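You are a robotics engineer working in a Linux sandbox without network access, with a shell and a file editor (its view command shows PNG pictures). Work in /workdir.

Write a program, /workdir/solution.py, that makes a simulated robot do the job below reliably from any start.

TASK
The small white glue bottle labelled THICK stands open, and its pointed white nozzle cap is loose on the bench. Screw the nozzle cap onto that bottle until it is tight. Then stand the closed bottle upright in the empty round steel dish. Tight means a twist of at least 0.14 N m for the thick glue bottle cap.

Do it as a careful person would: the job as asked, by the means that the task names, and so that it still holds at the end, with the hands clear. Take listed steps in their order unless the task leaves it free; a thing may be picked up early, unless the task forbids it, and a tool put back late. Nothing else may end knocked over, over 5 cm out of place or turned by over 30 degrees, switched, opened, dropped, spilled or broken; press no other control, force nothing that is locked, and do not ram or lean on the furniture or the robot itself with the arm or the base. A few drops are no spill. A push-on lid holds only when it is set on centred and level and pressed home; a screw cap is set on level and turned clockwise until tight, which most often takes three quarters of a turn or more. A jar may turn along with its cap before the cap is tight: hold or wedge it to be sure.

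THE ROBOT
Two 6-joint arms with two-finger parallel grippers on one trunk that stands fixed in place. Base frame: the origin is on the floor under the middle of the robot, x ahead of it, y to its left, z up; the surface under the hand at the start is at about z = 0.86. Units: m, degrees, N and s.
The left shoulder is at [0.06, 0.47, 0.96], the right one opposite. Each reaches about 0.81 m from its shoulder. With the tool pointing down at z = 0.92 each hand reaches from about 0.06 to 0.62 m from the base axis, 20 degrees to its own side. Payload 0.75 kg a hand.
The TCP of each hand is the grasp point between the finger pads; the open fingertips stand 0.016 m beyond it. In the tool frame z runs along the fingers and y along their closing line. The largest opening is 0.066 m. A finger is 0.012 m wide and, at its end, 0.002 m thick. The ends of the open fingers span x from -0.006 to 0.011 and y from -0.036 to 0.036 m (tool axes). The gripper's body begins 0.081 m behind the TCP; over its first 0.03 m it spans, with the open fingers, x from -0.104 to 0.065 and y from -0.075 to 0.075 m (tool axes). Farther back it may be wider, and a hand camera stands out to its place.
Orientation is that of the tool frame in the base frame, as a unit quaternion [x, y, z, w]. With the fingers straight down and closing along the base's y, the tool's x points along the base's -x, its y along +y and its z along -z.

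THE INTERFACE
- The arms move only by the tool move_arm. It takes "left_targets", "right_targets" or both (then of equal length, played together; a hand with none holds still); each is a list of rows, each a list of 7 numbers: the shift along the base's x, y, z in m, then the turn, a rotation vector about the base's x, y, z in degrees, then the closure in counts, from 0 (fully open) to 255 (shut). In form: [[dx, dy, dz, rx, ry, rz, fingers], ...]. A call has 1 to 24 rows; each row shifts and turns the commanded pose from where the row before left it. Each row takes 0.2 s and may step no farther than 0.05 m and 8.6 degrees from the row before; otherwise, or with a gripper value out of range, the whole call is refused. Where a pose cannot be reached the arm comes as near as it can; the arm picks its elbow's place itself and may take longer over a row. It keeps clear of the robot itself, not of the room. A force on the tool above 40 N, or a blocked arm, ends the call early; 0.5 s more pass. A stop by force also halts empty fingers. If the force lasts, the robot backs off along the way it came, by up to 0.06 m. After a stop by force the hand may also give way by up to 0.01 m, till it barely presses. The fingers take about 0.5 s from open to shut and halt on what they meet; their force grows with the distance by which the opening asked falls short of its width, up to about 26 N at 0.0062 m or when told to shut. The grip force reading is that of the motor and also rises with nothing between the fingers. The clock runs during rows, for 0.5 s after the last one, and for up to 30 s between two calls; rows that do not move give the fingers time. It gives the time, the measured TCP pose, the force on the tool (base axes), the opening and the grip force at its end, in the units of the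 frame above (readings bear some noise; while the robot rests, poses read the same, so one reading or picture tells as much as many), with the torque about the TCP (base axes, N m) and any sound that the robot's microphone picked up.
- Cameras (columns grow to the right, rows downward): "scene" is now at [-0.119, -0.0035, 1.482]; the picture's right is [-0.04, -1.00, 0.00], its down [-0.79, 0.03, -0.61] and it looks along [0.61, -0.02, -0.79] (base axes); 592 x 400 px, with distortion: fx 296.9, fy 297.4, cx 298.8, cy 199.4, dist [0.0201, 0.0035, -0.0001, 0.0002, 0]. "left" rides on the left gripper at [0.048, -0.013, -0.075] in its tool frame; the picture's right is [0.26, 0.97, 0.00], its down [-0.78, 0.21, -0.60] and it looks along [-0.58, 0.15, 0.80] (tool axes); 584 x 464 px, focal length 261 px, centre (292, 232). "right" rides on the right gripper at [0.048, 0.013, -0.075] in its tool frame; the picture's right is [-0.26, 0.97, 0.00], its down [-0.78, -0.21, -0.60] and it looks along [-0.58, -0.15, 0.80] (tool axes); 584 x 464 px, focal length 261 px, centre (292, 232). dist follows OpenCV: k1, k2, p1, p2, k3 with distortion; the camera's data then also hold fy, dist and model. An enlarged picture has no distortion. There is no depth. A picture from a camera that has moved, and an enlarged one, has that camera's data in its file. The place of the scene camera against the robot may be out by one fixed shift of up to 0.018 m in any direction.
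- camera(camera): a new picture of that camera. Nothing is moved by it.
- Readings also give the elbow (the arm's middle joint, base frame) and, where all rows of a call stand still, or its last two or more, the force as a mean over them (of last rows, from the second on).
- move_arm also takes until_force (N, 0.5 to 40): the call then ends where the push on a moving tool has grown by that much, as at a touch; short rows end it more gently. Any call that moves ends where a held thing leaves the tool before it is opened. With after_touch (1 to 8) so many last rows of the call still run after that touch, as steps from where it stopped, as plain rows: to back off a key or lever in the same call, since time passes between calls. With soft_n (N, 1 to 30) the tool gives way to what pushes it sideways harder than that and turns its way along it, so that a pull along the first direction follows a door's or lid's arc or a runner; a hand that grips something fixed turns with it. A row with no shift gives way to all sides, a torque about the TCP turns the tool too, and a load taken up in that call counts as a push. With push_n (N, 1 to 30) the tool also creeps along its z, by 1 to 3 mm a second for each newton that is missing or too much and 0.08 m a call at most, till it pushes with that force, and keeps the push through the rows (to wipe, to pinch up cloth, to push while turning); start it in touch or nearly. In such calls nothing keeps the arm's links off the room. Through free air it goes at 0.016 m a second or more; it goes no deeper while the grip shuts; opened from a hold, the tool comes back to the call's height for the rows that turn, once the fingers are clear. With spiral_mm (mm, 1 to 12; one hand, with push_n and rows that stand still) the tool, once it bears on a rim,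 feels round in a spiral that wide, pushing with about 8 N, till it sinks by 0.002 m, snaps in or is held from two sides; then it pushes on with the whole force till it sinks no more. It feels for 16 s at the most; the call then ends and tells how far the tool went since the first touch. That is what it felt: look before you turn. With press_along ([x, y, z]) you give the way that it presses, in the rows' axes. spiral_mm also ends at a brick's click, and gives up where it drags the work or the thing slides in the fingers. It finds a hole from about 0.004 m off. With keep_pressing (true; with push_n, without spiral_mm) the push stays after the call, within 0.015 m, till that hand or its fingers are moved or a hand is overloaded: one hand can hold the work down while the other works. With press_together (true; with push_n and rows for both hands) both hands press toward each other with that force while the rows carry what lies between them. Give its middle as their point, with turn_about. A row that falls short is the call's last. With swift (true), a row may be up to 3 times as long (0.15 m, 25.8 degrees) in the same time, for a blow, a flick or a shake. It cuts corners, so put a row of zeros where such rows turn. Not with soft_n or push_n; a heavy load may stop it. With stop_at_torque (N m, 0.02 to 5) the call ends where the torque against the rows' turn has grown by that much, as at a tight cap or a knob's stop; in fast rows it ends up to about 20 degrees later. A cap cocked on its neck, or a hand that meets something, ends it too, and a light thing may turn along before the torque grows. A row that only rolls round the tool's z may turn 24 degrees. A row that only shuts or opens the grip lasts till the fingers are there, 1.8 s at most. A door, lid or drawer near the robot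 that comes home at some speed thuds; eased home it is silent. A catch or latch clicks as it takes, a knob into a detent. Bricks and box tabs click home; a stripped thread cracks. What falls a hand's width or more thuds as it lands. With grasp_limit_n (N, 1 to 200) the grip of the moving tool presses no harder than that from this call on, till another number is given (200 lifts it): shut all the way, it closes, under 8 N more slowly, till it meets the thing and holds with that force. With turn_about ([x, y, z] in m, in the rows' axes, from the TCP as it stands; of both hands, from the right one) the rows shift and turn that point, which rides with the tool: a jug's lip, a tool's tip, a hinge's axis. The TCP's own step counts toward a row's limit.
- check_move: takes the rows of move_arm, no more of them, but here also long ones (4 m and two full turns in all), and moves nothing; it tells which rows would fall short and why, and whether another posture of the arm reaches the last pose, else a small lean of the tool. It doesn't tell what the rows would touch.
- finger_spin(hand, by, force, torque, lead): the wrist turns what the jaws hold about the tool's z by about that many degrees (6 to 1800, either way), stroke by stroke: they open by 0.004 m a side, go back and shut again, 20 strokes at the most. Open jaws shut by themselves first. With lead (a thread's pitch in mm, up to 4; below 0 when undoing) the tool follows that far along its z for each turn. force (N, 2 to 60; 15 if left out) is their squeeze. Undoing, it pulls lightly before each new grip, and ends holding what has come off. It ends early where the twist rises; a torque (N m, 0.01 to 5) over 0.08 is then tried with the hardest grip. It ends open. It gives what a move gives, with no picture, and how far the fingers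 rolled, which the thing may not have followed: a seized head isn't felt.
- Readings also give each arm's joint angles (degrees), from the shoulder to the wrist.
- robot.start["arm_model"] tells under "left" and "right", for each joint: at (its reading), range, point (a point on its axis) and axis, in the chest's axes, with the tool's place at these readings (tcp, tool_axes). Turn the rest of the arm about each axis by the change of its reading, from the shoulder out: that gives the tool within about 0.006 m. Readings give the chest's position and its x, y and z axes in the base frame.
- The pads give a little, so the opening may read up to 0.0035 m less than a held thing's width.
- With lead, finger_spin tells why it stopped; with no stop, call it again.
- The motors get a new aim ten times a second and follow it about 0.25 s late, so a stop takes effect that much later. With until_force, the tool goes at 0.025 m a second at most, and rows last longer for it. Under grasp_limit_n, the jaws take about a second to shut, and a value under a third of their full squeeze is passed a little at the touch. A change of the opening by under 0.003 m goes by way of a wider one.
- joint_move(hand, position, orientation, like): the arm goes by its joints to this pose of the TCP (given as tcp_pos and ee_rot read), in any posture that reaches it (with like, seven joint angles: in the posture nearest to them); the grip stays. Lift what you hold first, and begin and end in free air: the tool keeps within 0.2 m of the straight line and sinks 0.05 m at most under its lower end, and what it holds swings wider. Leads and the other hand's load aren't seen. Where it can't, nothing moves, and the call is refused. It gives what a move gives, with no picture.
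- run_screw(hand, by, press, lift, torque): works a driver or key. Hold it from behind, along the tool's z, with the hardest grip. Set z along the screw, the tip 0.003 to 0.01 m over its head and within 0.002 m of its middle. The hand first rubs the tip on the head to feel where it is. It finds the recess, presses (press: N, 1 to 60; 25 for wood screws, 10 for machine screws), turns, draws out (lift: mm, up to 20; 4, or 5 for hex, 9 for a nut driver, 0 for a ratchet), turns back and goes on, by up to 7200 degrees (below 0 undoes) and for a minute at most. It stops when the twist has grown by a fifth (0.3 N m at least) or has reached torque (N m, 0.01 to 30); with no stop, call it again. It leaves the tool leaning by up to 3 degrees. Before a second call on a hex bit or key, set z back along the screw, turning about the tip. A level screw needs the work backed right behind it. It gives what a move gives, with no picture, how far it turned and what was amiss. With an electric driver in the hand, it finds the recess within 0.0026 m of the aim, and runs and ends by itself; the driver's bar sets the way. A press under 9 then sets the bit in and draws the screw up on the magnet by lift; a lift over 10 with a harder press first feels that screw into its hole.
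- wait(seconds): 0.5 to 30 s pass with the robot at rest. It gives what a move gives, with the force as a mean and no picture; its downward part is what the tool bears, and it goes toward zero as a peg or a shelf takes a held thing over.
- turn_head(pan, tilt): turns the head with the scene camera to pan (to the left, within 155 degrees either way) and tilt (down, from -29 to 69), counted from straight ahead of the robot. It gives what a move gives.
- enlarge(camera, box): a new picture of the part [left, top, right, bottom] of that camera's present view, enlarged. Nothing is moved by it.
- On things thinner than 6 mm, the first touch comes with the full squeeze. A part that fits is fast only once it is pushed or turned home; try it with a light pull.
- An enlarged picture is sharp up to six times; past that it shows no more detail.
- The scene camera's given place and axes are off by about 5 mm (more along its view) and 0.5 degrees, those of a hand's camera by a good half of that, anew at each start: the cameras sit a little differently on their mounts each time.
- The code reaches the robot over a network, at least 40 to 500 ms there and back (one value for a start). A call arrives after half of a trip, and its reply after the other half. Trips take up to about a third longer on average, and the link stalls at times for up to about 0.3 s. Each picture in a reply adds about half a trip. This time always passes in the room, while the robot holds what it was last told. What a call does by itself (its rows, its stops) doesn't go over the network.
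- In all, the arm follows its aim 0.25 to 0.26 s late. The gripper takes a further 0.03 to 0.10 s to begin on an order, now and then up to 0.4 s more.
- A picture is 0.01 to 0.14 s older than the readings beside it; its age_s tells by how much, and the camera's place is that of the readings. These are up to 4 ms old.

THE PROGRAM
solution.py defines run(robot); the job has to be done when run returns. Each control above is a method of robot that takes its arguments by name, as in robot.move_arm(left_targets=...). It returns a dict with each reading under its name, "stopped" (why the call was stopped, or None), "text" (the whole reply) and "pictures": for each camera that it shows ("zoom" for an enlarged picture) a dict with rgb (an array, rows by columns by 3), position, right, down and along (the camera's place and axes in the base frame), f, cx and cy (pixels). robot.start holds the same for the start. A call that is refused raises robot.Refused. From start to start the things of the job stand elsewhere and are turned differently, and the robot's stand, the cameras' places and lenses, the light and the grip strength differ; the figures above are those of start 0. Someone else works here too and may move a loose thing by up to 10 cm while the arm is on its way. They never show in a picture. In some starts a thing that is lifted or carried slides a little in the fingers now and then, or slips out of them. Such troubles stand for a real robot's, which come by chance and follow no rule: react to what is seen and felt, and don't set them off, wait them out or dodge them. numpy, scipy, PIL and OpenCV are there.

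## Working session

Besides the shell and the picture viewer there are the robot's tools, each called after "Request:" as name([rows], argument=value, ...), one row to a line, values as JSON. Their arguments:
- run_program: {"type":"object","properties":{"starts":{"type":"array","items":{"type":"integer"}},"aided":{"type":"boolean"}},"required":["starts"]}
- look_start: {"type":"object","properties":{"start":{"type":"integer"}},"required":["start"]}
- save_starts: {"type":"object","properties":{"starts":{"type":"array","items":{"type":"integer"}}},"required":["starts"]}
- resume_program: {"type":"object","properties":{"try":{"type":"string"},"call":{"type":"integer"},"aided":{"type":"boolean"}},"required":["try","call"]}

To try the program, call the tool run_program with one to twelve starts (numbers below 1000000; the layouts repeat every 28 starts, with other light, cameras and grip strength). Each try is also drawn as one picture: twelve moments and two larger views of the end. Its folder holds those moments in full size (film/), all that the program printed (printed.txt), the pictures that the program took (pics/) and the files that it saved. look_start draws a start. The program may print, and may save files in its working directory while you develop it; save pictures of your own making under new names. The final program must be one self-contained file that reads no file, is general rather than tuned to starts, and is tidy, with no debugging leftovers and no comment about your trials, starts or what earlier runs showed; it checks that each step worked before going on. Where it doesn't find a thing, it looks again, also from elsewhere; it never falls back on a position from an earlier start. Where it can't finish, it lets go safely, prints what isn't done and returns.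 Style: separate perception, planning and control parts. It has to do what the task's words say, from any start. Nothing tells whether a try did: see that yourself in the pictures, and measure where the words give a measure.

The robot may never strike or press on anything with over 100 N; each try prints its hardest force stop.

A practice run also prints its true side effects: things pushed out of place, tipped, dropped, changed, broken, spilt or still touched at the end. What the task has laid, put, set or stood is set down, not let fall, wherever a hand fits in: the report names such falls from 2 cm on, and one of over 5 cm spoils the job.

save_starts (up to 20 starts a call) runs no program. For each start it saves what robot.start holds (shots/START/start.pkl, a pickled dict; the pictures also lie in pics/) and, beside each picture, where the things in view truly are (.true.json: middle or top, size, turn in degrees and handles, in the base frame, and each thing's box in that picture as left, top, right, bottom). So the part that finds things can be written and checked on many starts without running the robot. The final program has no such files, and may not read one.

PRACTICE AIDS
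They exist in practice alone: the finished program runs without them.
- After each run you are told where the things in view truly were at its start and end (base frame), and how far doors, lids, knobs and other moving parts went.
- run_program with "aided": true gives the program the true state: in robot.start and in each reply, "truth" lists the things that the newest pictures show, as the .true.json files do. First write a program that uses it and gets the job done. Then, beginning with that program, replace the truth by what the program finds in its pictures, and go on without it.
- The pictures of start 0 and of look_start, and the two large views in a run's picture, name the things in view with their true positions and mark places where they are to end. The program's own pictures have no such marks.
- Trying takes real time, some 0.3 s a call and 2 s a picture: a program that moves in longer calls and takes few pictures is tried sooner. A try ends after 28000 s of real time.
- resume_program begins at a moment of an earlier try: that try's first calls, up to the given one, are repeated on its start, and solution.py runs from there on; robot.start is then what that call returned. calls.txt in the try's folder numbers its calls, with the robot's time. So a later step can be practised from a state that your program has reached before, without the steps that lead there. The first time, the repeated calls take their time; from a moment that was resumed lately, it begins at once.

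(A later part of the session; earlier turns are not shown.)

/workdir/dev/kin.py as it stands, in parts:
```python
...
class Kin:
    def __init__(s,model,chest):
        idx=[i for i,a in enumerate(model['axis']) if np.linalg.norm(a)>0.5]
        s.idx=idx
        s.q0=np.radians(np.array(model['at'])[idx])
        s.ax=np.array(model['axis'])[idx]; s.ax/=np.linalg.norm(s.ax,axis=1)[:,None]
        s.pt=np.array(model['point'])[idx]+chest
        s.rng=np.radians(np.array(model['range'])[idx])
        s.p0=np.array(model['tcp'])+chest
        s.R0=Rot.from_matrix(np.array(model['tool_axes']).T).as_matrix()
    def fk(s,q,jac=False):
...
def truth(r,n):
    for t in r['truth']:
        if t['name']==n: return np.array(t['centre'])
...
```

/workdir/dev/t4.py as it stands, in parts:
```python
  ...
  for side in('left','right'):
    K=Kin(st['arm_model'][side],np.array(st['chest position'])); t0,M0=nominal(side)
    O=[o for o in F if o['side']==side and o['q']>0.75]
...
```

```bash
cd /workdir
mkdir -p src; cat > src/a_geo.py <<'E'
"""Screw the nozzle cap onto the glue bottle, then stand the closed bottle in the steel dish."""
from dataclasses import dataclass

import cv2
import numpy as np
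from scipy.spatial import ConvexHull
from scipy.spatial.transform import Rotation

UP = np.array([0.0, 0.0, 1.0])
BENCH_Z = 0.86
FULL_OPENING = 0.066


class Failure(Exception):
    """A step did not work."""


# ======================================================================================
# Geometry
# ======================================================================================

def unit(v):
    return v / np.linalg.norm(v)


def skew(v):
    return np.array([[0, -v[2], v[1]], [v[2], 0, -v[0]], [-v[1], v[0], 0]])


def turn(vector):
    """Rotation matrix of a rotation vector in radians."""
    angle = np.linalg.norm(vector)
    if angle < 1e-12:
        return np.eye(3)
    k = skew(np.asarray(vector) / angle)
    return np.eye(3) + np.sin(angle) * k + (1 - np.cos(angle)) * k @ k


def turn_vector(matrix):
    return Rotation.from_matrix(matrix).as_rotvec()


def yaw(degrees):
    return turn(np.radians(degrees) * UP)


def angle_between(a, b):
    return np.degrees(np.arctan2(np.linalg.norm(np.cross(a, b)), a @ b))


def turn_onto(a, b):
    """The shortest rotation that takes direction a to direction b."""
    normal = np.cross(a, b)
    return turn(normal / (np.linalg.norm(normal) + 1e-12) * np.radians(angle_between(a, b)))


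def frame_about(axis, toward):
    """Axes with z along `axis` and x as near to `toward` as can be."""
    x = toward - axis * (toward @ axis)
    x = unit(x if np.linalg.norm(x) > 1e-9 else np.cross(axis, [0.3, 0.5, 0.8]))
    return np.column_stack([x, np.cross(axis, x), axis])


def tool_axes(heading, pitch):
    """Fingers along `heading`, `pitch` degrees below level, closing level, camera underneath."""
    h, p = np.radians([heading, pitch])
    z = np.array([np.cos(h) * np.cos(p), np.sin(h) * np.cos(p), -np.sin(p)])
    y = np.array([-np.sin(h), np.cos(h), 0.0])
    return np.column_stack([np.cross(y, z), y, z])


def on_bench(point, height=0.0):
    return np.array([point[0], point[1], BENCH_Z + height])


def level_distance(a, b):
    return float(np.hypot(a[0] - b[0], a[1] - b[1]))


class Chain:
    """Kinematics of one arm, from the robot's own arm model."""

    def __init__(self, model, chest):
        self.index = [i for i, axis in enumerate(model["axis"]) if np.linalg.norm(axis) > 0.5]
        self.zero = np.radians(model["at"])[self.index]
        self.axes = np.array([unit(np.array(model["axis"][i])) for i in self.index])
        self.points = np.array(model["point"])[self.index] + chest
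        self.limits = np.radians(model["range"])[self.index]
        self.tcp = np.array(model["tcp"]) + chest
        self.tool = Rotation.from_matrix(np.array(model["tool_axes"]).T).as_matrix()
        self.shoulder = self.points[1]

    def forward(self, q):
        """TCP position, tool axes and the Jacobian at the TCP."""
        rot, shift, axes, points = np.eye(3), np.zeros(3), [], []
        for axis, point, angle in zip(self.axes, self.points, q - self.zero):
            axes.append(rot @ axis)
            points.append(rot @ point + shift)
            rot = rot @ turn(axis * angle)
            shift = points[-1] - rot @ point
        tcp = rot @ self.tcp + shift
        return tcp, rot @ self.tool, np.vstack([np.cross(axes, tcp - points).T, np.transpose(axes)])

    def inverse(self, position, axes, seed):
        """Joint angles near `seed` for a pose, and the error that is left (m)."""
        q, weight = np.array(seed), np.repeat([1.0, 0.2], 3)
        for _ in range(40):
            p, r, jacobian = self.forward(q)
            error = weight * np.r_[position - p, turn_vector(axes @ r.T)]
            if np.linalg.norm(error) < 1e-5:
                break
            jacobian = weight[:, None] * jacobian
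            step = jacobian.T @ np.linalg.solve(jacobian @ jacobian.T + 2e-5 * np.eye(6), error)
            q = np.clip(q + step / max(1.0, np.abs(step).max() / 0.4), *self.limits.T)
        return q, float(np.linalg.norm(error))


class Solid:
    """A solid of revolution. The profile lists (radius, height, drawn) in mm from the foot up;
    a drawn ring shows as a line even inside the outline."""

    def __init__(self, name, profile, anchor):
        profile = np.array(profile, float)
        self.name, self.anchor = name, anchor
        self.r, self.z, self.drawn = profile[:, 0] / 1000, profile[:, 1] / 1000, profile[:, 2] > 0
        self.height, self.radius = self.z.max(), self.r.max()

    def _hides(self, points, eye):
        top = int(np.argmax(self.z)) + 1
        rays = eye - points
        rays /= np.linalg.norm(rays, axis=1)[:, None]
        steps = np.r_[np.linspace(0.0005, 0.01, 12), np.linspace(0.012, 0.07, 24)]
        on_ray = points[:, None] + steps[None, :, None] * rays[:, None]
        wall = np.interp(on_ray[..., 2], self.z[:top] + 1e-9 * np.arange(top), self.r[:top], 0, 0)
        return (np.hypot(on_ray[..., 0], on_ray[..., 1]) < wall - 0.00012).any(axis=1)

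    def edges(self, foot, axis, eye, step=0.0008):
        """Points and tangents of the lines that an eye sees."""
        frame = frame_about(axis, eye - foot)
        e = (eye - foot) @ frame
        dr, dz = np.diff(self.r), np.diff(self.z)
        points, tangents = [], []
        for i, (r, z) in enumerate(zip(self.r[:-1], self.z[:-1])):
            cos = (r + dr[i] / dz[i] * (e[2] - z)) / max(e[0], 1e-6) if dz[i] > 1e-5 else 1.0
            if abs(cos) < 1:
                seen = np.hypot(dr[i], dz[i]) * e[0] / np.hypot(e[0], e[2] - z)
                count = max(1, round(seen / step))
                t = (np.arange(count)[:, None] + 0.5) / count
                for sin in np.sqrt(1 - cos * cos) * np.array([1, -1]):
                    along = np.array([dr[i] * cos, dr[i] * sin, dz[i]])
                    points.append([r * cos, r * sin, z] + t * along)
                    tangents.append(np.tile(unit(along), (count, 1)))
            if i > 0:
                count = max(8, int(2 * np.pi * r / step))
                a = (np.arange(count) + 0.5) * 2 * np.pi / count
                below, above = (dz[k] * (e[0] * np.cos(a) - r) > dr[k] * (e[2] - z) for k in (i - 1, i))
                convex = dr[i - 1] * dz[i] - dz[i - 1] * dr[i] > 1e-12
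                a = a[((below != above) & convex) | (below & above & self.drawn[i])]
                points.append(np.c_[r * np.cos(a), r * np.sin(a), np.full(len(a), z)])
                tangents.append(np.c_[-np.sin(a), np.cos(a), 0 * a])
        points, tangents = np.vstack(points), np.vstack(tangents)
        shown = ~self._hides(points, e)
        return foot + points[shown] @ frame.T, tangents[shown] @ frame.T


BODY_PROFILE = [(0, 0, 0), (13.5, 0, 0), (15.48, 2.3, 0), (15.48, 15.3, 1), (15.48, 41.6, 0),
                (14.1, 45.65, 0), (6.19, 48.2, 1)]
CAP_PROFILE = [(8.92, 0, 0), (8.85, 14.9, 1), (4.04, 14.9, 1), (2.87, 26, 0), (2.28, 41.62, 0),
               (1.59, 43, 0), (0, 43, 0)]
BOTTLE = Solid("bottle", BODY_PROFILE + [(6.19, 57.55, 1), (4.93, 57.55, 1), (0, 57.55, 0)], 0.04)
CAP = Solid("cap", [(0, 0, 0)] + CAP_PROFILE, 0.015)


@dataclass
class Pose:
    """Where a solid is: the middle of its foot, and its axis."""
    foot: np.ndarray
    axis: np.ndarray

    def at(self, height):
        return self.foot + height * self.axis

    def out_of(self, origin, axes):
        return Pose(origin + axes @ self.foot, axes @ self.axis)

    def within(self, origin, axes):
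        return Pose((self.foot - origin) @ axes, self.axis @ axes)

    @property
    def tilt(self):
        return angle_between(self.axis, UP)


# One finger in the tool's axes (mm), with y counted from half the opening.
FINGER_LINES = np.array([[(7.5, -0.13, 15.4), (-1.48, -0.18, 15.29)],
                         [(-1.48, -0.18, 15.29), (-9.89, 2.14, -8.03)],
                         [(7.73, 0.69, 17.99), (12.97, 11.95, -8.03)]]) / 1000
FINGER_HULL = np.array([(-1.5, 0, 15.4), (9.7, 0, 15.4), (-1.5, 1.5, 15.4), (9.0, 1.8, 15.4),
                        (-23, 5, -45), (21, 4, -45), (-23, 28, -45), (21, 28, -45)]) / 1000


def on_both_fingers(points, opening):
    return [(points + [0, opening / 2, 0]) * [1, side, 1] for side in (1, -1)]
E
cat > src/b_perc.py <<'E'


# ======================================================================================
# Perception: fitting shapes to pictures
# ======================================================================================

class View:
    """An undistorted picture with the pose of its camera."""

    def __init__(self, picture, eye=None, axes=None):
        self.image = picture["rgb"].astype(np.float32)
        self.size = np.array(self.image.shape[1::-1])
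        self.f = float(picture["f"])
        self.centre = np.array([picture["cx"], picture["cy"]]) - 0.5
        self.eye, self.axes = (eye, axes) if eye is not None else camera_pose(picture)
        self.screens = []
        self._slopes = {}

    def project(self, points):
        local = (points - self.eye) @ self.axes
        return self.centre + self.f * local[..., :2] / np.maximum(local[..., 2:], 1e-3)

    def sample(self, pixels, image=None):
        pixels = pixels.astype(np.float32)
        return cv2.remap(self.image if image is None else image, pixels[..., 0], pixels[..., 1],
                         cv2.INTER_LINEAR, borderMode=cv2.BORDER_REPLICATE)

    def shows(self, points):
        """Which points lie in the picture and not behind a screen (a convex hull)."""
        pixels = self.project(points)
        shown = ((pixels > 2) & (pixels < self.size - 3)).all(axis=1)
        for planes in self.screens:
            at_eye = planes[:, :3] @ self.eye + planes[:, 3] - 0.0005
            rate = (points - self.eye) @ planes[:, :3].T
            crossing = -at_eye / np.where(np.abs(rate) < 1e-12, 1e-12, rate)
            enter = np.where(rate < 0, crossing, 0).max(axis=1)
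            leave = np.where(rate >= 0, crossing, 1).min(axis=1)
            shown &= enter > np.minimum(leave, 1)
        return shown

    def normals(self, points, tangents):
        pixels = self.project(points)
        along = self.project(points + 1e-4 * tangents) - pixels
        along /= np.linalg.norm(along, axis=1)[:, None] + 1e-12
        return pixels, np.c_[along[:, 1], -along[:, 0]]

    def motion_rows(self, points, normals, pivot):
        """How far each point moves along its normal (px) per shift and per turn about a pivot."""
        local = (points - self.eye) @ self.axes
        depth = local[:, 2:]
        rate = self.f * np.c_[normals / depth, -(normals * local[:, :2]).sum(axis=1)[:, None] / depth ** 2]
        rate = rate @ self.axes.T
        return np.c_[rate, np.cross(points - pivot, rate)]

    def nearest_edges(self, pixels, normals, reach):
        """Distance along each normal to the likeliest edge, and a weight for its strength."""
        offsets = np.arange(-reach - 1, reach + 1.01, 0.5)
        line = pixels[:, None] + offsets[None, :, None] * normals[:, None]
        aside = np.c_[-normals[:, 1], normals[:, 0]][:, None]
        colour = sum(self.sample(line + s * aside) for s in (-1.5, 0, 1.5)) / 3
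        ahead, behind, offsets = colour[:, 4:], colour[:, :-4], offsets[2:-2]
        change = (ahead - behind) / (cv2.blur((ahead + behind) / 2, (9, 1)) + 12)
        strength = np.hypot(change.mean(axis=2), 1.5 * (change[..., 2] - change[..., 0]))
        left, mid, right = strength[:, :-2], strength[:, 1:-1], strength[:, 2:]
        offsets = offsets[1:-1]
        merit = np.sqrt(mid) * np.exp(-0.5 * (offsets / (0.8 * reach)) ** 2) * ((mid >= left) & (mid > right))
        best = np.arange(len(pixels)), merit.argmax(axis=1)
        found = merit[best] > 0
        fine = 0.25 * (left[best] - right[best]) / np.minimum(left[best] - 2 * mid[best] + right[best], -1e-6)
        return offsets[best[1]] + fine * found, np.clip((mid[best] - 0.03) / 0.12, 0, 1) * found

    def line_match(self, pixels, normals, blur):
        """For each row of pixels, how well edges across the normals run through them (-1 to 1)."""
        if blur not in self._slopes:
            soft = cv2.GaussianBlur(self.image, (0, 0), blur)
            level = cv2.GaussianBlur(self.image, (0, 0), blur + 2) + 12
            slopes = [cv2.Sobel(soft, cv2.CV_32F, *d) * (blur * 2.5 / 8) / level for d in ((1, 0), (0, 1))]
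            self._slopes[blur] = np.dstack([c for s in slopes
                                            for c in (s.mean(axis=2), 1.5 * (s[..., 2] - s[..., 0]))])
        g = self.sample(pixels, self._slopes[blur])
        nx, ny = normals.astype(np.float32).T
        across = (g[..., 0] * nx + g[..., 2] * ny) ** 2 + (g[..., 1] * nx + g[..., 3] * ny) ** 2
        total = (g ** 2).sum(axis=-1)
        return ((2 * across - total) / (total + 0.12 ** 2)).mean(axis=-1)


def camera_pose(picture):
    axes = np.column_stack([picture["right"], picture["down"], picture["along"]])
    return np.array(picture["position"], float), Rotation.from_matrix(axes).as_matrix()


def best_shift(view, points, tangents, shifts, blur):
    """The shift with which a set of lines matches the picture best, and that match."""
    pixels, normals = view.normals(points, tangents)
    middle = points.mean(axis=0)
    moved = view.project(middle + shifts) - view.project(middle)
    match = np.concatenate([view.line_match(pixels + moved[i:i + 5000, None], normals, blur)
                            for i in range(0, len(moved), 5000)])
    return float(match.max()), shifts[match.argmax()]


def coarse_shift(view, lines_at, middle, span, depth, blur=2.5):
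    """Search across and along the line of sight; lines_at(shift) gives the lines to match."""
    distance = np.linalg.norm(middle - view.eye)
    frame = frame_about(unit(middle - view.eye), view.axes[:, 0])
    steps = np.arange(-span, span, 1.5 * blur * distance / view.f)
    across = np.stack(np.meshgrid(steps, steps), axis=-1).reshape(-1, 2) @ frame[:, :2].T
    layers = int(depth / distance / 0.04)
    results = [(-1.0, np.zeros(3))]
    for deeper in np.outer(np.arange(-layers, layers + 1) * 0.04 * distance, frame[:, 2]):
        points, tangents = lines_at(deeper)
        if len(points) >= 10:
            match, shift = best_shift(view, points, tangents, across, blur)
            results.append((match, deeper + shift))
    return max(results, key=lambda result: result[0])[1]


def robust_step(rows, offsets, weights, reach, prior, wanted):
    """The motion that brings lines onto their edges, with stray edges weighed down."""
    step = np.zeros(rows.shape[1])
    for i in range(6):
        scale = max(0.5, 0.5 * reach * 0.75 ** i)
        w = weights / (1 + ((offsets - rows @ step) / scale) ** 2) ** 2 / (4 * scale ** 2)
        step = np.linalg.solve(rows.T @ (w[:, None] * rows) + np.diag(prior),
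                               rows.T @ (w * offsets) + prior * wanted)
    return step, float(np.mean(np.sqrt(weights) * (np.abs(offsets - rows @ step) < 1.2)))


def visible_edges(view, solid, pose, step=0.0008):
    points, tangents = solid.edges(pose.foot, pose.axis, view.eye, step)
    shown = view.shows(points)
    return points[shown], tangents[shown]


def refine_pose(view, solid, pose, reaches=(12, 10, 8, 6, 4, 3, 3, 2, 2), tilt_sd=0.1):
    """Fit a solid's pose to the picture; also gives the share of its lines that lie on edges."""
    first_axis, quality = pose.axis, 0.0
    for reach in reaches:
        points, tangents = visible_edges(view, solid, pose)
        if len(points) < 25:
            return pose, 0.0
        pixels, normals = view.normals(points, tangents)
        offsets, weights = view.nearest_edges(pixels, normals, reach)
        middle = pose.at(solid.anchor)
        step, quality = robust_step(view.motion_rows(points, normals, middle), offsets, weights, reach,
                                    np.repeat([1e3, tilt_sd ** -2], 3),
                                    np.r_[0, 0, 0, np.cross(pose.axis, first_axis)])
        axis = unit(turn(step[3:]) @ pose.axis)
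        pose = Pose(middle + step[:3] - solid.anchor * axis, axis)
    return pose, quality


def fit_pose(view, solid, guess, span, depth):
    """Find a solid within `span` across and `depth` along the line of sight from a guess."""
    shift = coarse_shift(view, lambda s: visible_edges(view, solid, Pose(guess.foot + s, guess.axis), 0.002),
                         guess.at(solid.anchor), span, depth)
    return refine_pose(view, solid, Pose(guess.foot + shift, guess.axis))


def fit_fingertips(view, opening):
    """In a view given in the tool's axes: how far the fingers seem shifted, and the fit's quality."""
    lines = np.vstack(on_both_fingers(FINGER_LINES, opening))
    t = np.linspace(0.06, 0.94, 14)[:, None]
    points = np.vstack([a + t * (b - a) for a, b in lines])
    tangents = np.repeat([unit(b - a) for a, b in lines], len(t), axis=0)
    shift = coarse_shift(view, lambda s: (points + s, tangents), points.mean(axis=0), 0.011, 0.012)
    quality = 0.0
    for reach in (8, 6, 4, 3, 2):
        pixels, normals = view.normals(points + shift, tangents)
        offsets, weights = view.nearest_edges(pixels, normals, reach)
        rows = view.motion_rows(points + shift, normals, view.eye)[:, :3]
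        step, quality = robust_step(rows, offsets, weights * view.shows(points + shift), reach,
                                    np.full(3, 1e3), np.zeros(3))
        shift = shift + step
    return shift, quality


# ======================================================================================
# Perception: calibration of the arms against things that stand on the bench
# ======================================================================================

class ArmModel:
    """Turns read joint angles into true poses: the joints' offsets and the camera's seat."""

    PRIOR_SD = np.r_[np.radians([1.5, 0.7, 0.7, 4, 1.5, 4]), [0.003] * 3, np.radians([0.3] * 3)]

    def __init__(self, side, start):
        self.chain = Chain(start["arm_model"][side], np.array(start["chest position"]))
        mirror = 1 if side == "left" else -1
        self.seat = np.array([0.0482, -0.0128 * mirror, -0.0747])
        self.seat_axes = frame_about(unit(np.array([-0.577, 0.1527 * mirror, 0.8023])),
                                     np.array([0.256 * mirror, 0.9667, 0.0]))
        self.errors = np.zeros(12)
        self.finger_shift = None

    @property
    def offsets(self):
        return self.errors[:6]

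    def camera_in_tool(self):
        return self.seat + self.errors[6:9], turn(self.errors[9:]) @ self.seat_axes

    def camera(self, q):
        position, axes, _ = self.chain.forward(q + self.offsets)
        eye, view_axes = self.camera_in_tool()
        return position + axes @ eye, axes @ view_axes

    def joints_of(self, picture, seed):
        """The joint readings at the moment of a hand camera's picture."""
        eye, view_axes = camera_pose(picture)
        axes = view_axes @ self.seat_axes.T
        return self.chain.inverse(eye - axes @ self.seat, axes, seed)[0]


@dataclass
class Sighting:
    """An upright solid as one hand's camera saw it; sightings with one mark are of one place."""
    model: ArmModel
    q: np.ndarray
    solid: Solid
    pose: Pose
    mark: int


class Calibration:
    """Least squares over all sightings for both arms' errors, the bench's height and the marks."""

    def __init__(self, models):
        self.models, self.sightings, self.marks = list(models), [], []
        self.rise, self.cost = 0.0, 0.0

    def _sighting_rows(self, sighting, columns):
        model, solid = sighting.model, sighting.solid
        tcp, axes, jacobian = model.chain.forward(sighting.q + model.offsets)
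        eye, view_axes = model.camera(sighting.q)
        pose = sighting.pose.out_of(eye, view_axes)
        point = pose.at(solid.anchor)
        rows = np.zeros((5, columns))
        arm, mark = 12 * self.models.index(model), 25 + 2 * sighting.mark
        rows[:3, arm:arm + 12] = np.c_[jacobian[:3] - skew(point - tcp) @ jacobian[3:], axes,
                                       -skew(point - eye) @ axes]
        rows[3:, arm:arm + 12] = (-skew(pose.axis) @ np.c_[jacobian[3:], np.zeros((3, 3)), axes])[:2]
        rows[2, 24] = rows[0, mark] = rows[1, mark + 1] = -1
        error = np.r_[point - on_bench(self.marks[sighting.mark], solid.anchor + self.rise), pose.axis[:2]]
        distance = np.linalg.norm(point - eye)
        sd = np.array([0.0003, 0.0003, 0.0004 + 0.0005 * distance ** 2 / solid.height])
        weight = np.zeros((5, 5))
        weight[:3, :3] = frame_about(unit(point - eye), UP).T / sd[:, None]
        weight[3:, 3:] = np.eye(2) / (0.002 + 0.0012 * distance / solid.height)
        return weight @ rows, weight @ error

    def _prior_rows(self, columns):
        rows, errors = [np.eye(1, columns, 24) / 0.002], [[self.rise / 0.002]]
        for i, model in enumerate(self.models):
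            rows.append(np.eye(12, columns, 12 * i) / model.PRIOR_SD[:, None])
            errors.append(model.errors / model.PRIOR_SD)
            if model.finger_shift is not None:
                lever = np.array([0.004, 0, 0.008]) - model.seat
                block = np.zeros((3, columns))
                block[:, 12 * i + 6:12 * i + 12] = np.c_[np.eye(3), -skew(lever)]
                rows.append(block / 0.0003)
                errors.append((block[:, 12 * i:12 * i + 12] @ model.errors + model.finger_shift) / 0.0003)
        return rows, errors

    def solve(self):
        columns = 25 + 2 * len(self.marks)
        for _ in range(6):
            rows, errors = self._prior_rows(columns)
            self.cost = float(sum(np.sum(np.square(e)) for e in errors))
            for sighting in self.sightings:
                block, error = self._sighting_rows(sighting, columns)
                self.cost += float(error @ error)
                damping = (1 + (error / 4) ** 2) ** -0.25
                rows.append(block * damping[:, None])
                errors.append(error * damping)
            step = -np.linalg.lstsq(np.vstack(rows), np.concatenate(errors), rcond=None)[0]
            for i, model in enumerate(self.models):
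                model.errors += step[12 * i:12 * i + 12]
            self.rise += step[24]
            self.marks = [mark + shift for mark, shift in zip(self.marks, step[25:].reshape(-1, 2))]

    def add(self, model, q, solid, pose, mark):
        """Take in a sighting (pose in the camera's axes) and give its mark: `mark` if the thing
        can still be at that place, a new one if it has moved, None if it isn't upright on the bench."""
        cost = self.cost
        for candidate in ([] if mark is None else [mark]) + [len(self.marks)]:
            saved = [m.errors.copy() for m in self.models], list(self.marks), self.rise
            if candidate == len(self.marks):
                self.marks.append(pose.out_of(*model.camera(q)).at(solid.anchor)[:2])
            self.sightings.append(Sighting(model, q, solid, pose, candidate))
            self.solve()
            if self.cost - cost < 45:
                return candidate
            self.sightings.pop()
            errors, self.marks, self.rise = saved
            for m, e in zip(self.models, errors):
                m.errors = e
        self.cost = cost
        return None

    def place(self, mark):
        return on_bench(self.marks[mark], self.rise)
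E
cat > src/c_ctrl.py <<'E'


# ======================================================================================
# Control
# ======================================================================================

class Hand:
    """One arm, moved in true (calibrated) poses, with the joints' stiction allowed for."""

    # How far each joint's command runs ahead of the joint before it moves.
    DEAD_BAND = np.radians([0.14, 1.0, 0.25, 0.22, 0.25, 0.22])

    def __init__(self, robot, side, hands):
        self.robot, self.side, self.hands = robot, side, hands
        self.model = ArmModel(side, robot.start)
        self.chain = self.model.chain
        self.slack = np.zeros(6)
        self.closure = 0
        hands.append(self)
        self.read(robot.start)

    def read(self, reply):
        value = {key[len(self.side) + 1:]: v for key, v in reply.items() if key.startswith(self.side + "_")}
        self.q = self.chain.inverse(np.array(value["tcp_pos"]), Rotation.from_quat(value["ee_rot"]).as_matrix(),
                                    np.radians(value["joint angles"])[self.chain.index])[0]
        self.width = value["width"]
        self.force = np.array(value.get("mean force", value["force"]))
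        self.moment = np.array(value["moment"])

    def call(self, control, **arguments):
        reply = getattr(self.robot, control)(**arguments)
        for hand in self.hands:
            hand.read(reply)
        return reply

    @property
    def pose(self):
        return self.chain.forward(self.q + self.model.offsets)[:2]

    def bearing(self, point):
        """Heading from the shoulder to a point, in degrees."""
        dx, dy = point[:2] - self.chain.shoulder[:2]
        return np.degrees(np.arctan2(dy, dx))

    def _row(self, before, after):
        return [*map(float, after[0] - before[0]),
                *map(float, np.degrees(turn_vector(after[1] @ before[1].T))), self.closure]

    def follow(self, joint_path, rest=1, **options):
        """Play a path of read joint angles, one row for each. Gives why it stopped early, or None."""
        q, rows, slacks = self.q, [], []
        slack = self.slack
        before = self.chain.forward(q + self.DEAD_BAND * slack)
        for target in joint_path:
            slack = np.where(np.abs(target - q) > 0.0005, np.sign(target - q), slack)
            after = self.chain.forward(target + self.DEAD_BAND * slack)
            rows.append(self._row(before, after))
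            slacks.append(slack)
            q, before = target, after
        rows += [self._row(before, before)] * rest
        slacks += [slack] * rest
        for i in range(0, len(rows), 24):
            reply = self.call("move_arm", **{self.side + "_targets": rows[i:i + 24]}, **options)
            self.slack = slacks[i:i + 24][-1]
            if reply["stopped"]:
                return reply["stopped"]
        return None

    def line(self, position, axes, step=0.025, angle=5.0):
        """Read joint angles along the straight way to a true pose."""
        start, start_axes = self.pose
        rotation = turn_vector(axes @ start_axes.T)
        count = int(np.ceil(max(np.linalg.norm(position - start) / step,
                                np.degrees(np.linalg.norm(rotation)) / angle, 1)))
        q, path = self.q + self.model.offsets, []
        for t in np.arange(1, count + 1) / count:
            q, error = self.chain.inverse(start + t * (position - start), turn(t * rotation) @ start_axes, q)
            if error > 0.004:
                raise Failure(f"a pose is out of the {self.side} hand's reach")
            path.append(q - self.model.offsets)
        return path

    def move(self, position, axes=None, step=0.025, **options):
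        return self.follow(self.line(position, self.pose[1] if axes is None else axes, step), **options)

    def set_opening(self, opening, rest=3, **options):
        self.closure = int(round(255 * (1 - opening / FULL_OPENING)))
        return self.follow([], rest=rest, **options)

    def picture(self, point, radius):
        """An enlarged picture round a point, and the joint readings when it was taken."""
        lens = self.robot.start["pictures"][self.side]
        box = zoom_box(lens, *self.model.camera(self.q), point, radius)
        picture = self.robot.enlarge(camera=self.side, box=box)["pictures"]["zoom"]
        self.q_seen = self.model.joints_of(picture, self.q)
        return picture

    def view(self, point, radius):
        view = View(self.picture(point, radius), *self.model.camera(self.q_seen))
        for hand in self.hands:
            position, axes = hand.pose
            view.screens += [ConvexHull(position + finger @ axes.T).equations
                             for finger in on_both_fingers(FINGER_HULL, hand.width)]
        return view


def zoom_box(lens, eye, axes, point, radius):
    """The part of a camera's picture that shows a ball round a point."""
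    height, width = lens["rgb"].shape[:2]
    local = (point - eye) @ axes
    depth = max(local[2], 0.02)
    share = np.clip(2 * lens["f"] * radius * np.linalg.norm(local) / depth ** 2 / height, 1 / 6, 1)
    half = share * np.array([width, height]) / 2
    middle = np.clip([lens["cx"], lens["cy"]] + lens["f"] * local[:2] / depth, half, [width, height] - half)
    return [int(round(v)) for v in (*(middle - half), *(middle + half))]
E
cat > dev/build.py <<'E'
import glob
src=''.join(open(f).read() for f in sorted(glob.glob('/workdir/src/*.py')))
open('/workdir/dev/core.py','w').write(src)
E
python3 dev/build.py
cat > dev/util.py <<'E'
import sys,pickle
sys.path.insert(0,'/workdir/dev')
from core import *
import core
np.set_printoptions(precision=2,suppress=True,linewidth=200)
BOT,CAPN,DISHN='thick glue bottle','thick glue bottle cap','steel screw dish'
class Spy:
    def __init__(s,robot): s._r=robot; s.start=robot.start; s.Refused=robot.Refused; s.truth={}; s.last=robot.start; s.n=0; s._t(robot.start)
    def _t(s,r):
        for t in r.get('truth') or []: s.truth[t['name']]=t
    def __getattr__(s,k):
        if k.startswith('_'): raise AttributeError(k)
        def f(**kw):
            r=getattr(s._r,k)(**kw); s._t(r); s.last=r; s.n+=1; return r
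        return f
    def T(s,n): t=s.truth[n]; return f"{t['centre']} yaw {t['yaw']} tilt {t['tilt']} z {t['foot_top_z']}"
    def foot(s,n): return on_bench(s.truth[n]['centre'])
def extra(r):
    return ' | '.join(l for l in r['text'].split('\n') if not l.startswith(('left_','right_','chest','head','time','left joints','right joints')))
NV=[0]
def draw(view,items,name=None):
    im=cv2.resize((255*(view.image[...,::-1]/255.)**0.7).astype(np.uint8),None,fx=1.5,fy=1.5,interpolation=cv2.INTER_CUBIC)
    for solid,pose in items:
        P,T=visible_edges(view,solid,pose)
        if len(P)<3: continue
        uv,n=view.normals(P,T); off,w=view.nearest_edges(uv,n,3)
        for p,r,ww in zip(uv,off,w): cv2.circle(im,tuple(((p+.5)*1.5-.5).round().astype(int)),1,(0,255,0) if abs(r)<1.2 and ww>.2 else (0,0,255),-1)
    NV[0]+=1; cv2.imwrite(f'v{NV[0]:02d}_{name}.jpg',im)
def sight(cal,H,solid,guess,mark,span=0.015,name=''):
    v=H.view(guess+UP*solid.height/2,solid.height*0.5+span)
    pose,q=fit_pose(v,solid,Pose(guess,UP),span,min(span,0.02)); draw(v,[(solid,pose)],solid.name)
    c0=cal.cost
    m=cal.add(H.model,H.q_seen,solid,pose.within(v.eye,v.axes),mark) if q>0.5 else None
    print(H.robot.n,'sight',H.side,solid.name,'q %.2f'%q,(pose.foot-guess)*1000,np.degrees(pose.axis[:2]),'mark',m,'dcost %.1f'%(cal.cost-c0))
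    return m
def fingers(cal,H):
    H.set_opening(0.045,rest=4); p,R=H.pose
    pic=H.picture(p+R@[0.004,0,0.008],0.033); sh,q=fit_fingertips(View(pic,H.model.seat,H.model.seat_axes),FULL_OPENING*(1-H.closure/255))
    print('fingers',H.side,sh*1000,q); H.model.finger_shift=sh; cal.solve()
def settle(H,p,R,tol=0.0007,ztol=0.002,tries=8,point=np.zeros(3),verbose=True):
    for i in range(tries):
        p1,R1=H.pose; e=(p+R@point)-(p1+R1@point)
        if verbose: print('   settle',i,e*1000,np.degrees(turn_vector(R@R1.T)))
        if np.hypot(*e[:2])<tol and abs(e[2])<ztol: return True
        H.move(p,R)
    return False
def held(H,solid,guess,span=0.006,name='held'):
    g=guess.out_of(*H.pose); v=H.view(g.at(solid.height/2),solid.height*0.5+span)
    pose,q=fit_pose(v,solid,g,span,span); draw(v,[(solid,pose)],name)
    t=pose.within(*H.chain.forward(H.q_seen+H.model.offsets)[:2])
    print(H.robot.n,name,'q %.2f'%q,'foot',t.foot*1000,'axis',np.degrees(t.axis[:2]),'width %.1f'%(H.width*1000)); return t
def save(name,cal,hands,**kw):
    st=[(h.model,h.slack,h.closure) for h in hands]; pickle.dump((cal,st,kw,hands[0].robot.start['pictures']),open(name,'wb'))
def load(robot,name):
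    cal,st,kw,pics=pickle.load(open(name,'rb')); robot=Spy(robot); hands=[]
    robot.start=dict(robot.start); robot.start['pictures']=pics
    for side,(m,s,c) in zip(('left','right'),st):
        h=Hand.__new__(Hand); h.robot,h.side,h.hands,h.model,h.chain,h.slack,h.closure=robot,side,hands,m,m.chain,s,c; hands.append(h)
    hands[0].call('wait',seconds=0.5)
    return robot,cal,hands[0],hands[1],kw
E
cat > solution.py <<'E'
import sys; sys.path.insert(0,'/workdir/dev')
from util import *
def run(robot):
    robot=Spy(robot); hands=[]; L=Hand(robot,'left',hands); R=Hand(robot,'right',hands)
    cal=Calibration([L.model,R.model])
    L.move(np.array([0.27,0.36,1.08]),tool_axes(-30,90))
    c=robot.foot(CAPN); hd=R.bearing(c); cm=None
    R.move(on_bench(c,0.12),tool_axes(hd,90)); fingers(cal,R); R.set_opening(0.066)
    for dh,pitch,back,h in((0,90,0,0.12),(0,55,0.04,0.07),(-70,90,0,0.09),(0,90,0,0.07)):
        A=tool_axes(hd+dh,pitch); R.move(on_bench(c,h)-back*yaw(hd+dh)[:,0],A)
        cm=sight(cal,R,CAP,c,cm,0.025 if cm is None else 0.015); c=cal.place(cm)
    b=robot.foot(BOT); bm=None; hb=R.bearing(b)
    R.move(on_bench(c,0.12))
    for dh,h in((0,0.12),(60,0.1)):
        R.move(on_bench(b,h),tool_axes(hb+dh,90)); b=robot.foot(BOT) if bm is None else b
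        bm=sight(cal,R,BOTTLE,b,bm); b=cal.place(bm)
    print('errors',np.degrees(R.model.errors[:6]),R.model.errors[6:9]*1000,np.degrees(R.model.errors[9:]),cal.rise*1000,c,b)
    A=tool_axes(hd+60,90)
    R.move(on_bench(c,0.11),A); R.set_opening(0.04); R.move(on_bench(c,0.06),A); cm=sight(cal,R,CAP,c,cm,0.008); c=cal.place(cm)
    g=c+UP*0.018-A[:,0]*0.001
    R.move(g+UP*0.015,A); settle(R,g+UP*0.015,A); R.move(g,A); settle(R,g,A)
    t=held(R,CAP,Pose(c,UP).within(*R.pose),name='before')
    R.set_opening(0,rest=5); print(extra(robot.last),robot.last['right_grasp_force'])
    t=held(R,CAP,t,name='shut'); print(robot.T(CAPN))
    R.move(g+UP*0.085); t=held(R,CAP,t,name='lifted'); print(robot.T(CAPN))
    A=tool_axes(hb+60,90)
    R.move(b+UP*0.11,A); bm=sight(cal,R,BOTTLE,b,bm,0.008); b=cal.place(bm)
    t=held(R,CAP,t,name='over')
    R.call('wait',seconds=0.5)
    save('state.pkl',cal,hands,t=t,b=b,bm=bm,A=A); print('calls',robot.n)
E
```

```text
(no output)
```

Request:
run_program(starts=[16], aided=true)

```text
start 16: the program ran to its end; ended at 48 s after 37 calls; force stops 0; side effects: thick glue/cap is still touched; picture: runs/010_start16/film.png
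truly, at the start (base frame, m): thick glue bottle middle [0.401, -0.075, 0.889], turned -176.0 degrees; screw dish top [0.315, 0.068, 0.862], turned -175.0 degrees; steel screw dish middle [0.315, 0.068, 0.869], turned -175.0 degrees; thick glue bottle cap middle [0.35, -0.13, 0.881], turned -90.0 degrees; green battery middle [0.51, -0.135, 0.887], turned -90.0 degrees; black spare pickup middle [0.54, -0.21, 0.873], turned -90.0 degrees; bass thumbwheel middle [0.661, 0.112, 0.971], turned to 0.0 degrees (shut 0.0, open 360.0); soldering iron middle [0.641, -0.335, 0.904], turned 0.0 degrees; pickup selector switch middle [0.6, 0.316, 0.967], turned to -0.0 degrees (shut -22.0, open 22.0); soldering iron stand middle [0.63, -0.335, 0.889], turned -90.0 degrees
truly, at the end (base frame, m): thick glue bottle middle [0.401, -0.075, 0.889], turned -176.0 degrees; screw dish top [0.315, 0.068, 0.862], turned -175.0 degrees; thick glue bottle cap middle [0.4, -0.073, 0.972], turned -91.0 degrees; green battery middle [0.51, -0.135, 0.887], turned -90.0 degrees; steel screw dish middle [0.315, 0.068, 0.869], turned -175.0 degrees; black spare pickup middle [0.54, -0.21, 0.873], turned -90.0 degrees; tailpiece middle [0.7, -0.01, 0.966], turned to -0.0 degrees (shut 0.0, open 110.0); bass thumbwheel middle [0.661, 0.112, 0.971], turned to 0.0 degrees (shut 0.0, open 360.0); red test probe middle [0.671, -0.236, 0.868], turned 180.0 degrees; soldering iron middle [0.641, -0.335, 0.904], turned 0.0 degrees; black test probe middle [0.665, -0.258, 0.868], turned 180.0 degrees; soldering iron stand middle [0.63, -0.335, 0.889], turned -90.0 degrees; pickup selector switch middle [0.6, 0.316, 0.967], turned to -0.0 degrees (shut -22.0, open 22.0); guitar bridge middle [0.545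, 0.485, 0.869], turned -10.0 degrees; treble thumbwheel middle [0.739, 0.115, 0.971], turned to 0.0 degrees (shut 0.0, open 360.0); green buffing compound bar middle [0.603, 0.432, 0.871], turned -84.0 degrees
truly, parts that move: bass thumbwheel turns from 0 (shut) to 360 (open) degrees: 0 at the start, 0 to 0 on the way, 0 at the end; pickup selector switch turns from -22 (shut) to 22 (open) degrees: -0 at the start, -0 to -0 on the way, -0 at the end; tailpiece turns from 0 (shut) to 110 (open) degrees: -0 at the start, -0 to -0 on the way, -0 at the end; treble thumbwheel turns from 0 (shut) to 360 (open) degrees: 0 at the start, 0 to 0 on the way, 0 at the end; top tool chest drawer slides from 0 (shut) to 375 (open) mm: 0 at the start, 0 to 0 on the way, 0 at the end
fingers right [-1.16  4.57 -1.84] 0.7857142686843872
7 sight right cap q 0.95 [12.37  5.65 -0.85] [-4.88  0.78] mark 0 dcost 3.7
9 sight right cap q 0.92 [0.02 0.65 1.44] [ 0.66 -0.5 ] mark 0 dcost 1.5
11 sight right cap q 0.95 [-0.27 -0.25 -0.36] [-0.14  0.06] mark 0 dcost 0.7
13 sight right cap q 0.94 [-0.27  0.66  0.17] [-0.08 -0.08] mark 0 dcost 3.3
16 sight right bottle q 0.91 [-16.71   9.98   1.58] [-0.27 -0.25] mark 1 dcost 9.1
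18 sight right bottle q 0.89 [-0.19  0.03  1.26] [ 0.09 -0.23] mark 1 dcost 3.9
errors [-0.    0.18  0.36  4.05  2.1  -0.73] [ 1.14 -4.69  1.57] [-0.18  0.09  0.02] -2.4994635386495547 [ 0.33 -0.12  0.86] [ 0.38 -0.06  0.86]
22 sight right cap q 0.86 [ 0.15  1.3  -2.42] [-0.16 -0.03] mark 0 dcost 3.7
   settle 0 [-0.13 -0.36  0.98] [-0.33 -0.18 -0.04]
   settle 0 [0.45 0.89 0.  ] [0.03 0.1  0.01]
   settle 1 [0.96 0.6  0.09] [ 0.12  0.03 -0.25]
   settle 2 [0.59 0.94 1.41] [ 0.33 -0.27 -0.  ]
   settle 3 [-1.16 -0.88  0.39] [-0.29  0.04  0.26]
   settle 4 [-0.22  0.25  0.18] [ 0.21 -0.04 -0.01]
29 before q 0.81 foot [-1.19  0.32 18.59] axis [-0.31  0.17] width 40.1
 24.2
31 shut q 0.83 foot [-1.24 -0.14 18.88] axis [-0.63 -0.09] width 16.5
[0.35, -0.13, 0.882] yaw -90.0 tilt 0 z [0.86, 0.904]
33 lifted q 0.83 foot [-1.52 -0.19 19.23] axis [-0.74 -0.1 ] width 16.5
[0.351, -0.128, 0.965] yaw -90.0 tilt 0 z [0.944, 0.987]
35 sight right bottle q 0.90 [-0.24 -0.57  0.95] [ 0.1  -0.15] mark 1 dcost 3.7
36 over q 0.82 foot [-1.58 -0.19 19.35] axis [-0.86 -0.19] width 16.5
calls 37
```

```bash
cd /workdir && ls && wc -l src/*.py dev/*.py && ls runs
```

```text
dev
pics
runs
shots
solution.py
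src
start0
  203 src/a_geo.py
  302 src/b_perc.py
  115 src/c_ctrl.py
    3 dev/build.py
  620 dev/core.py
   45 dev/fingerfit.py
   83 dev/kin.py
   15 dev/mont.py
   25 dev/plot.py
   47 dev/shapefit.py
   15 dev/t1.py
   15 dev/t2.py
   43 dev/t3.py
   33 dev/t4.py
   60 dev/util.py
  142 dev/vis.py
 1766 total
002_start1
003_start4
004_start7
005_start9
006_start9
007_start13
007_start7
007_start9
008_start16
009_start13
009_start7
009_start9
010_start16
```

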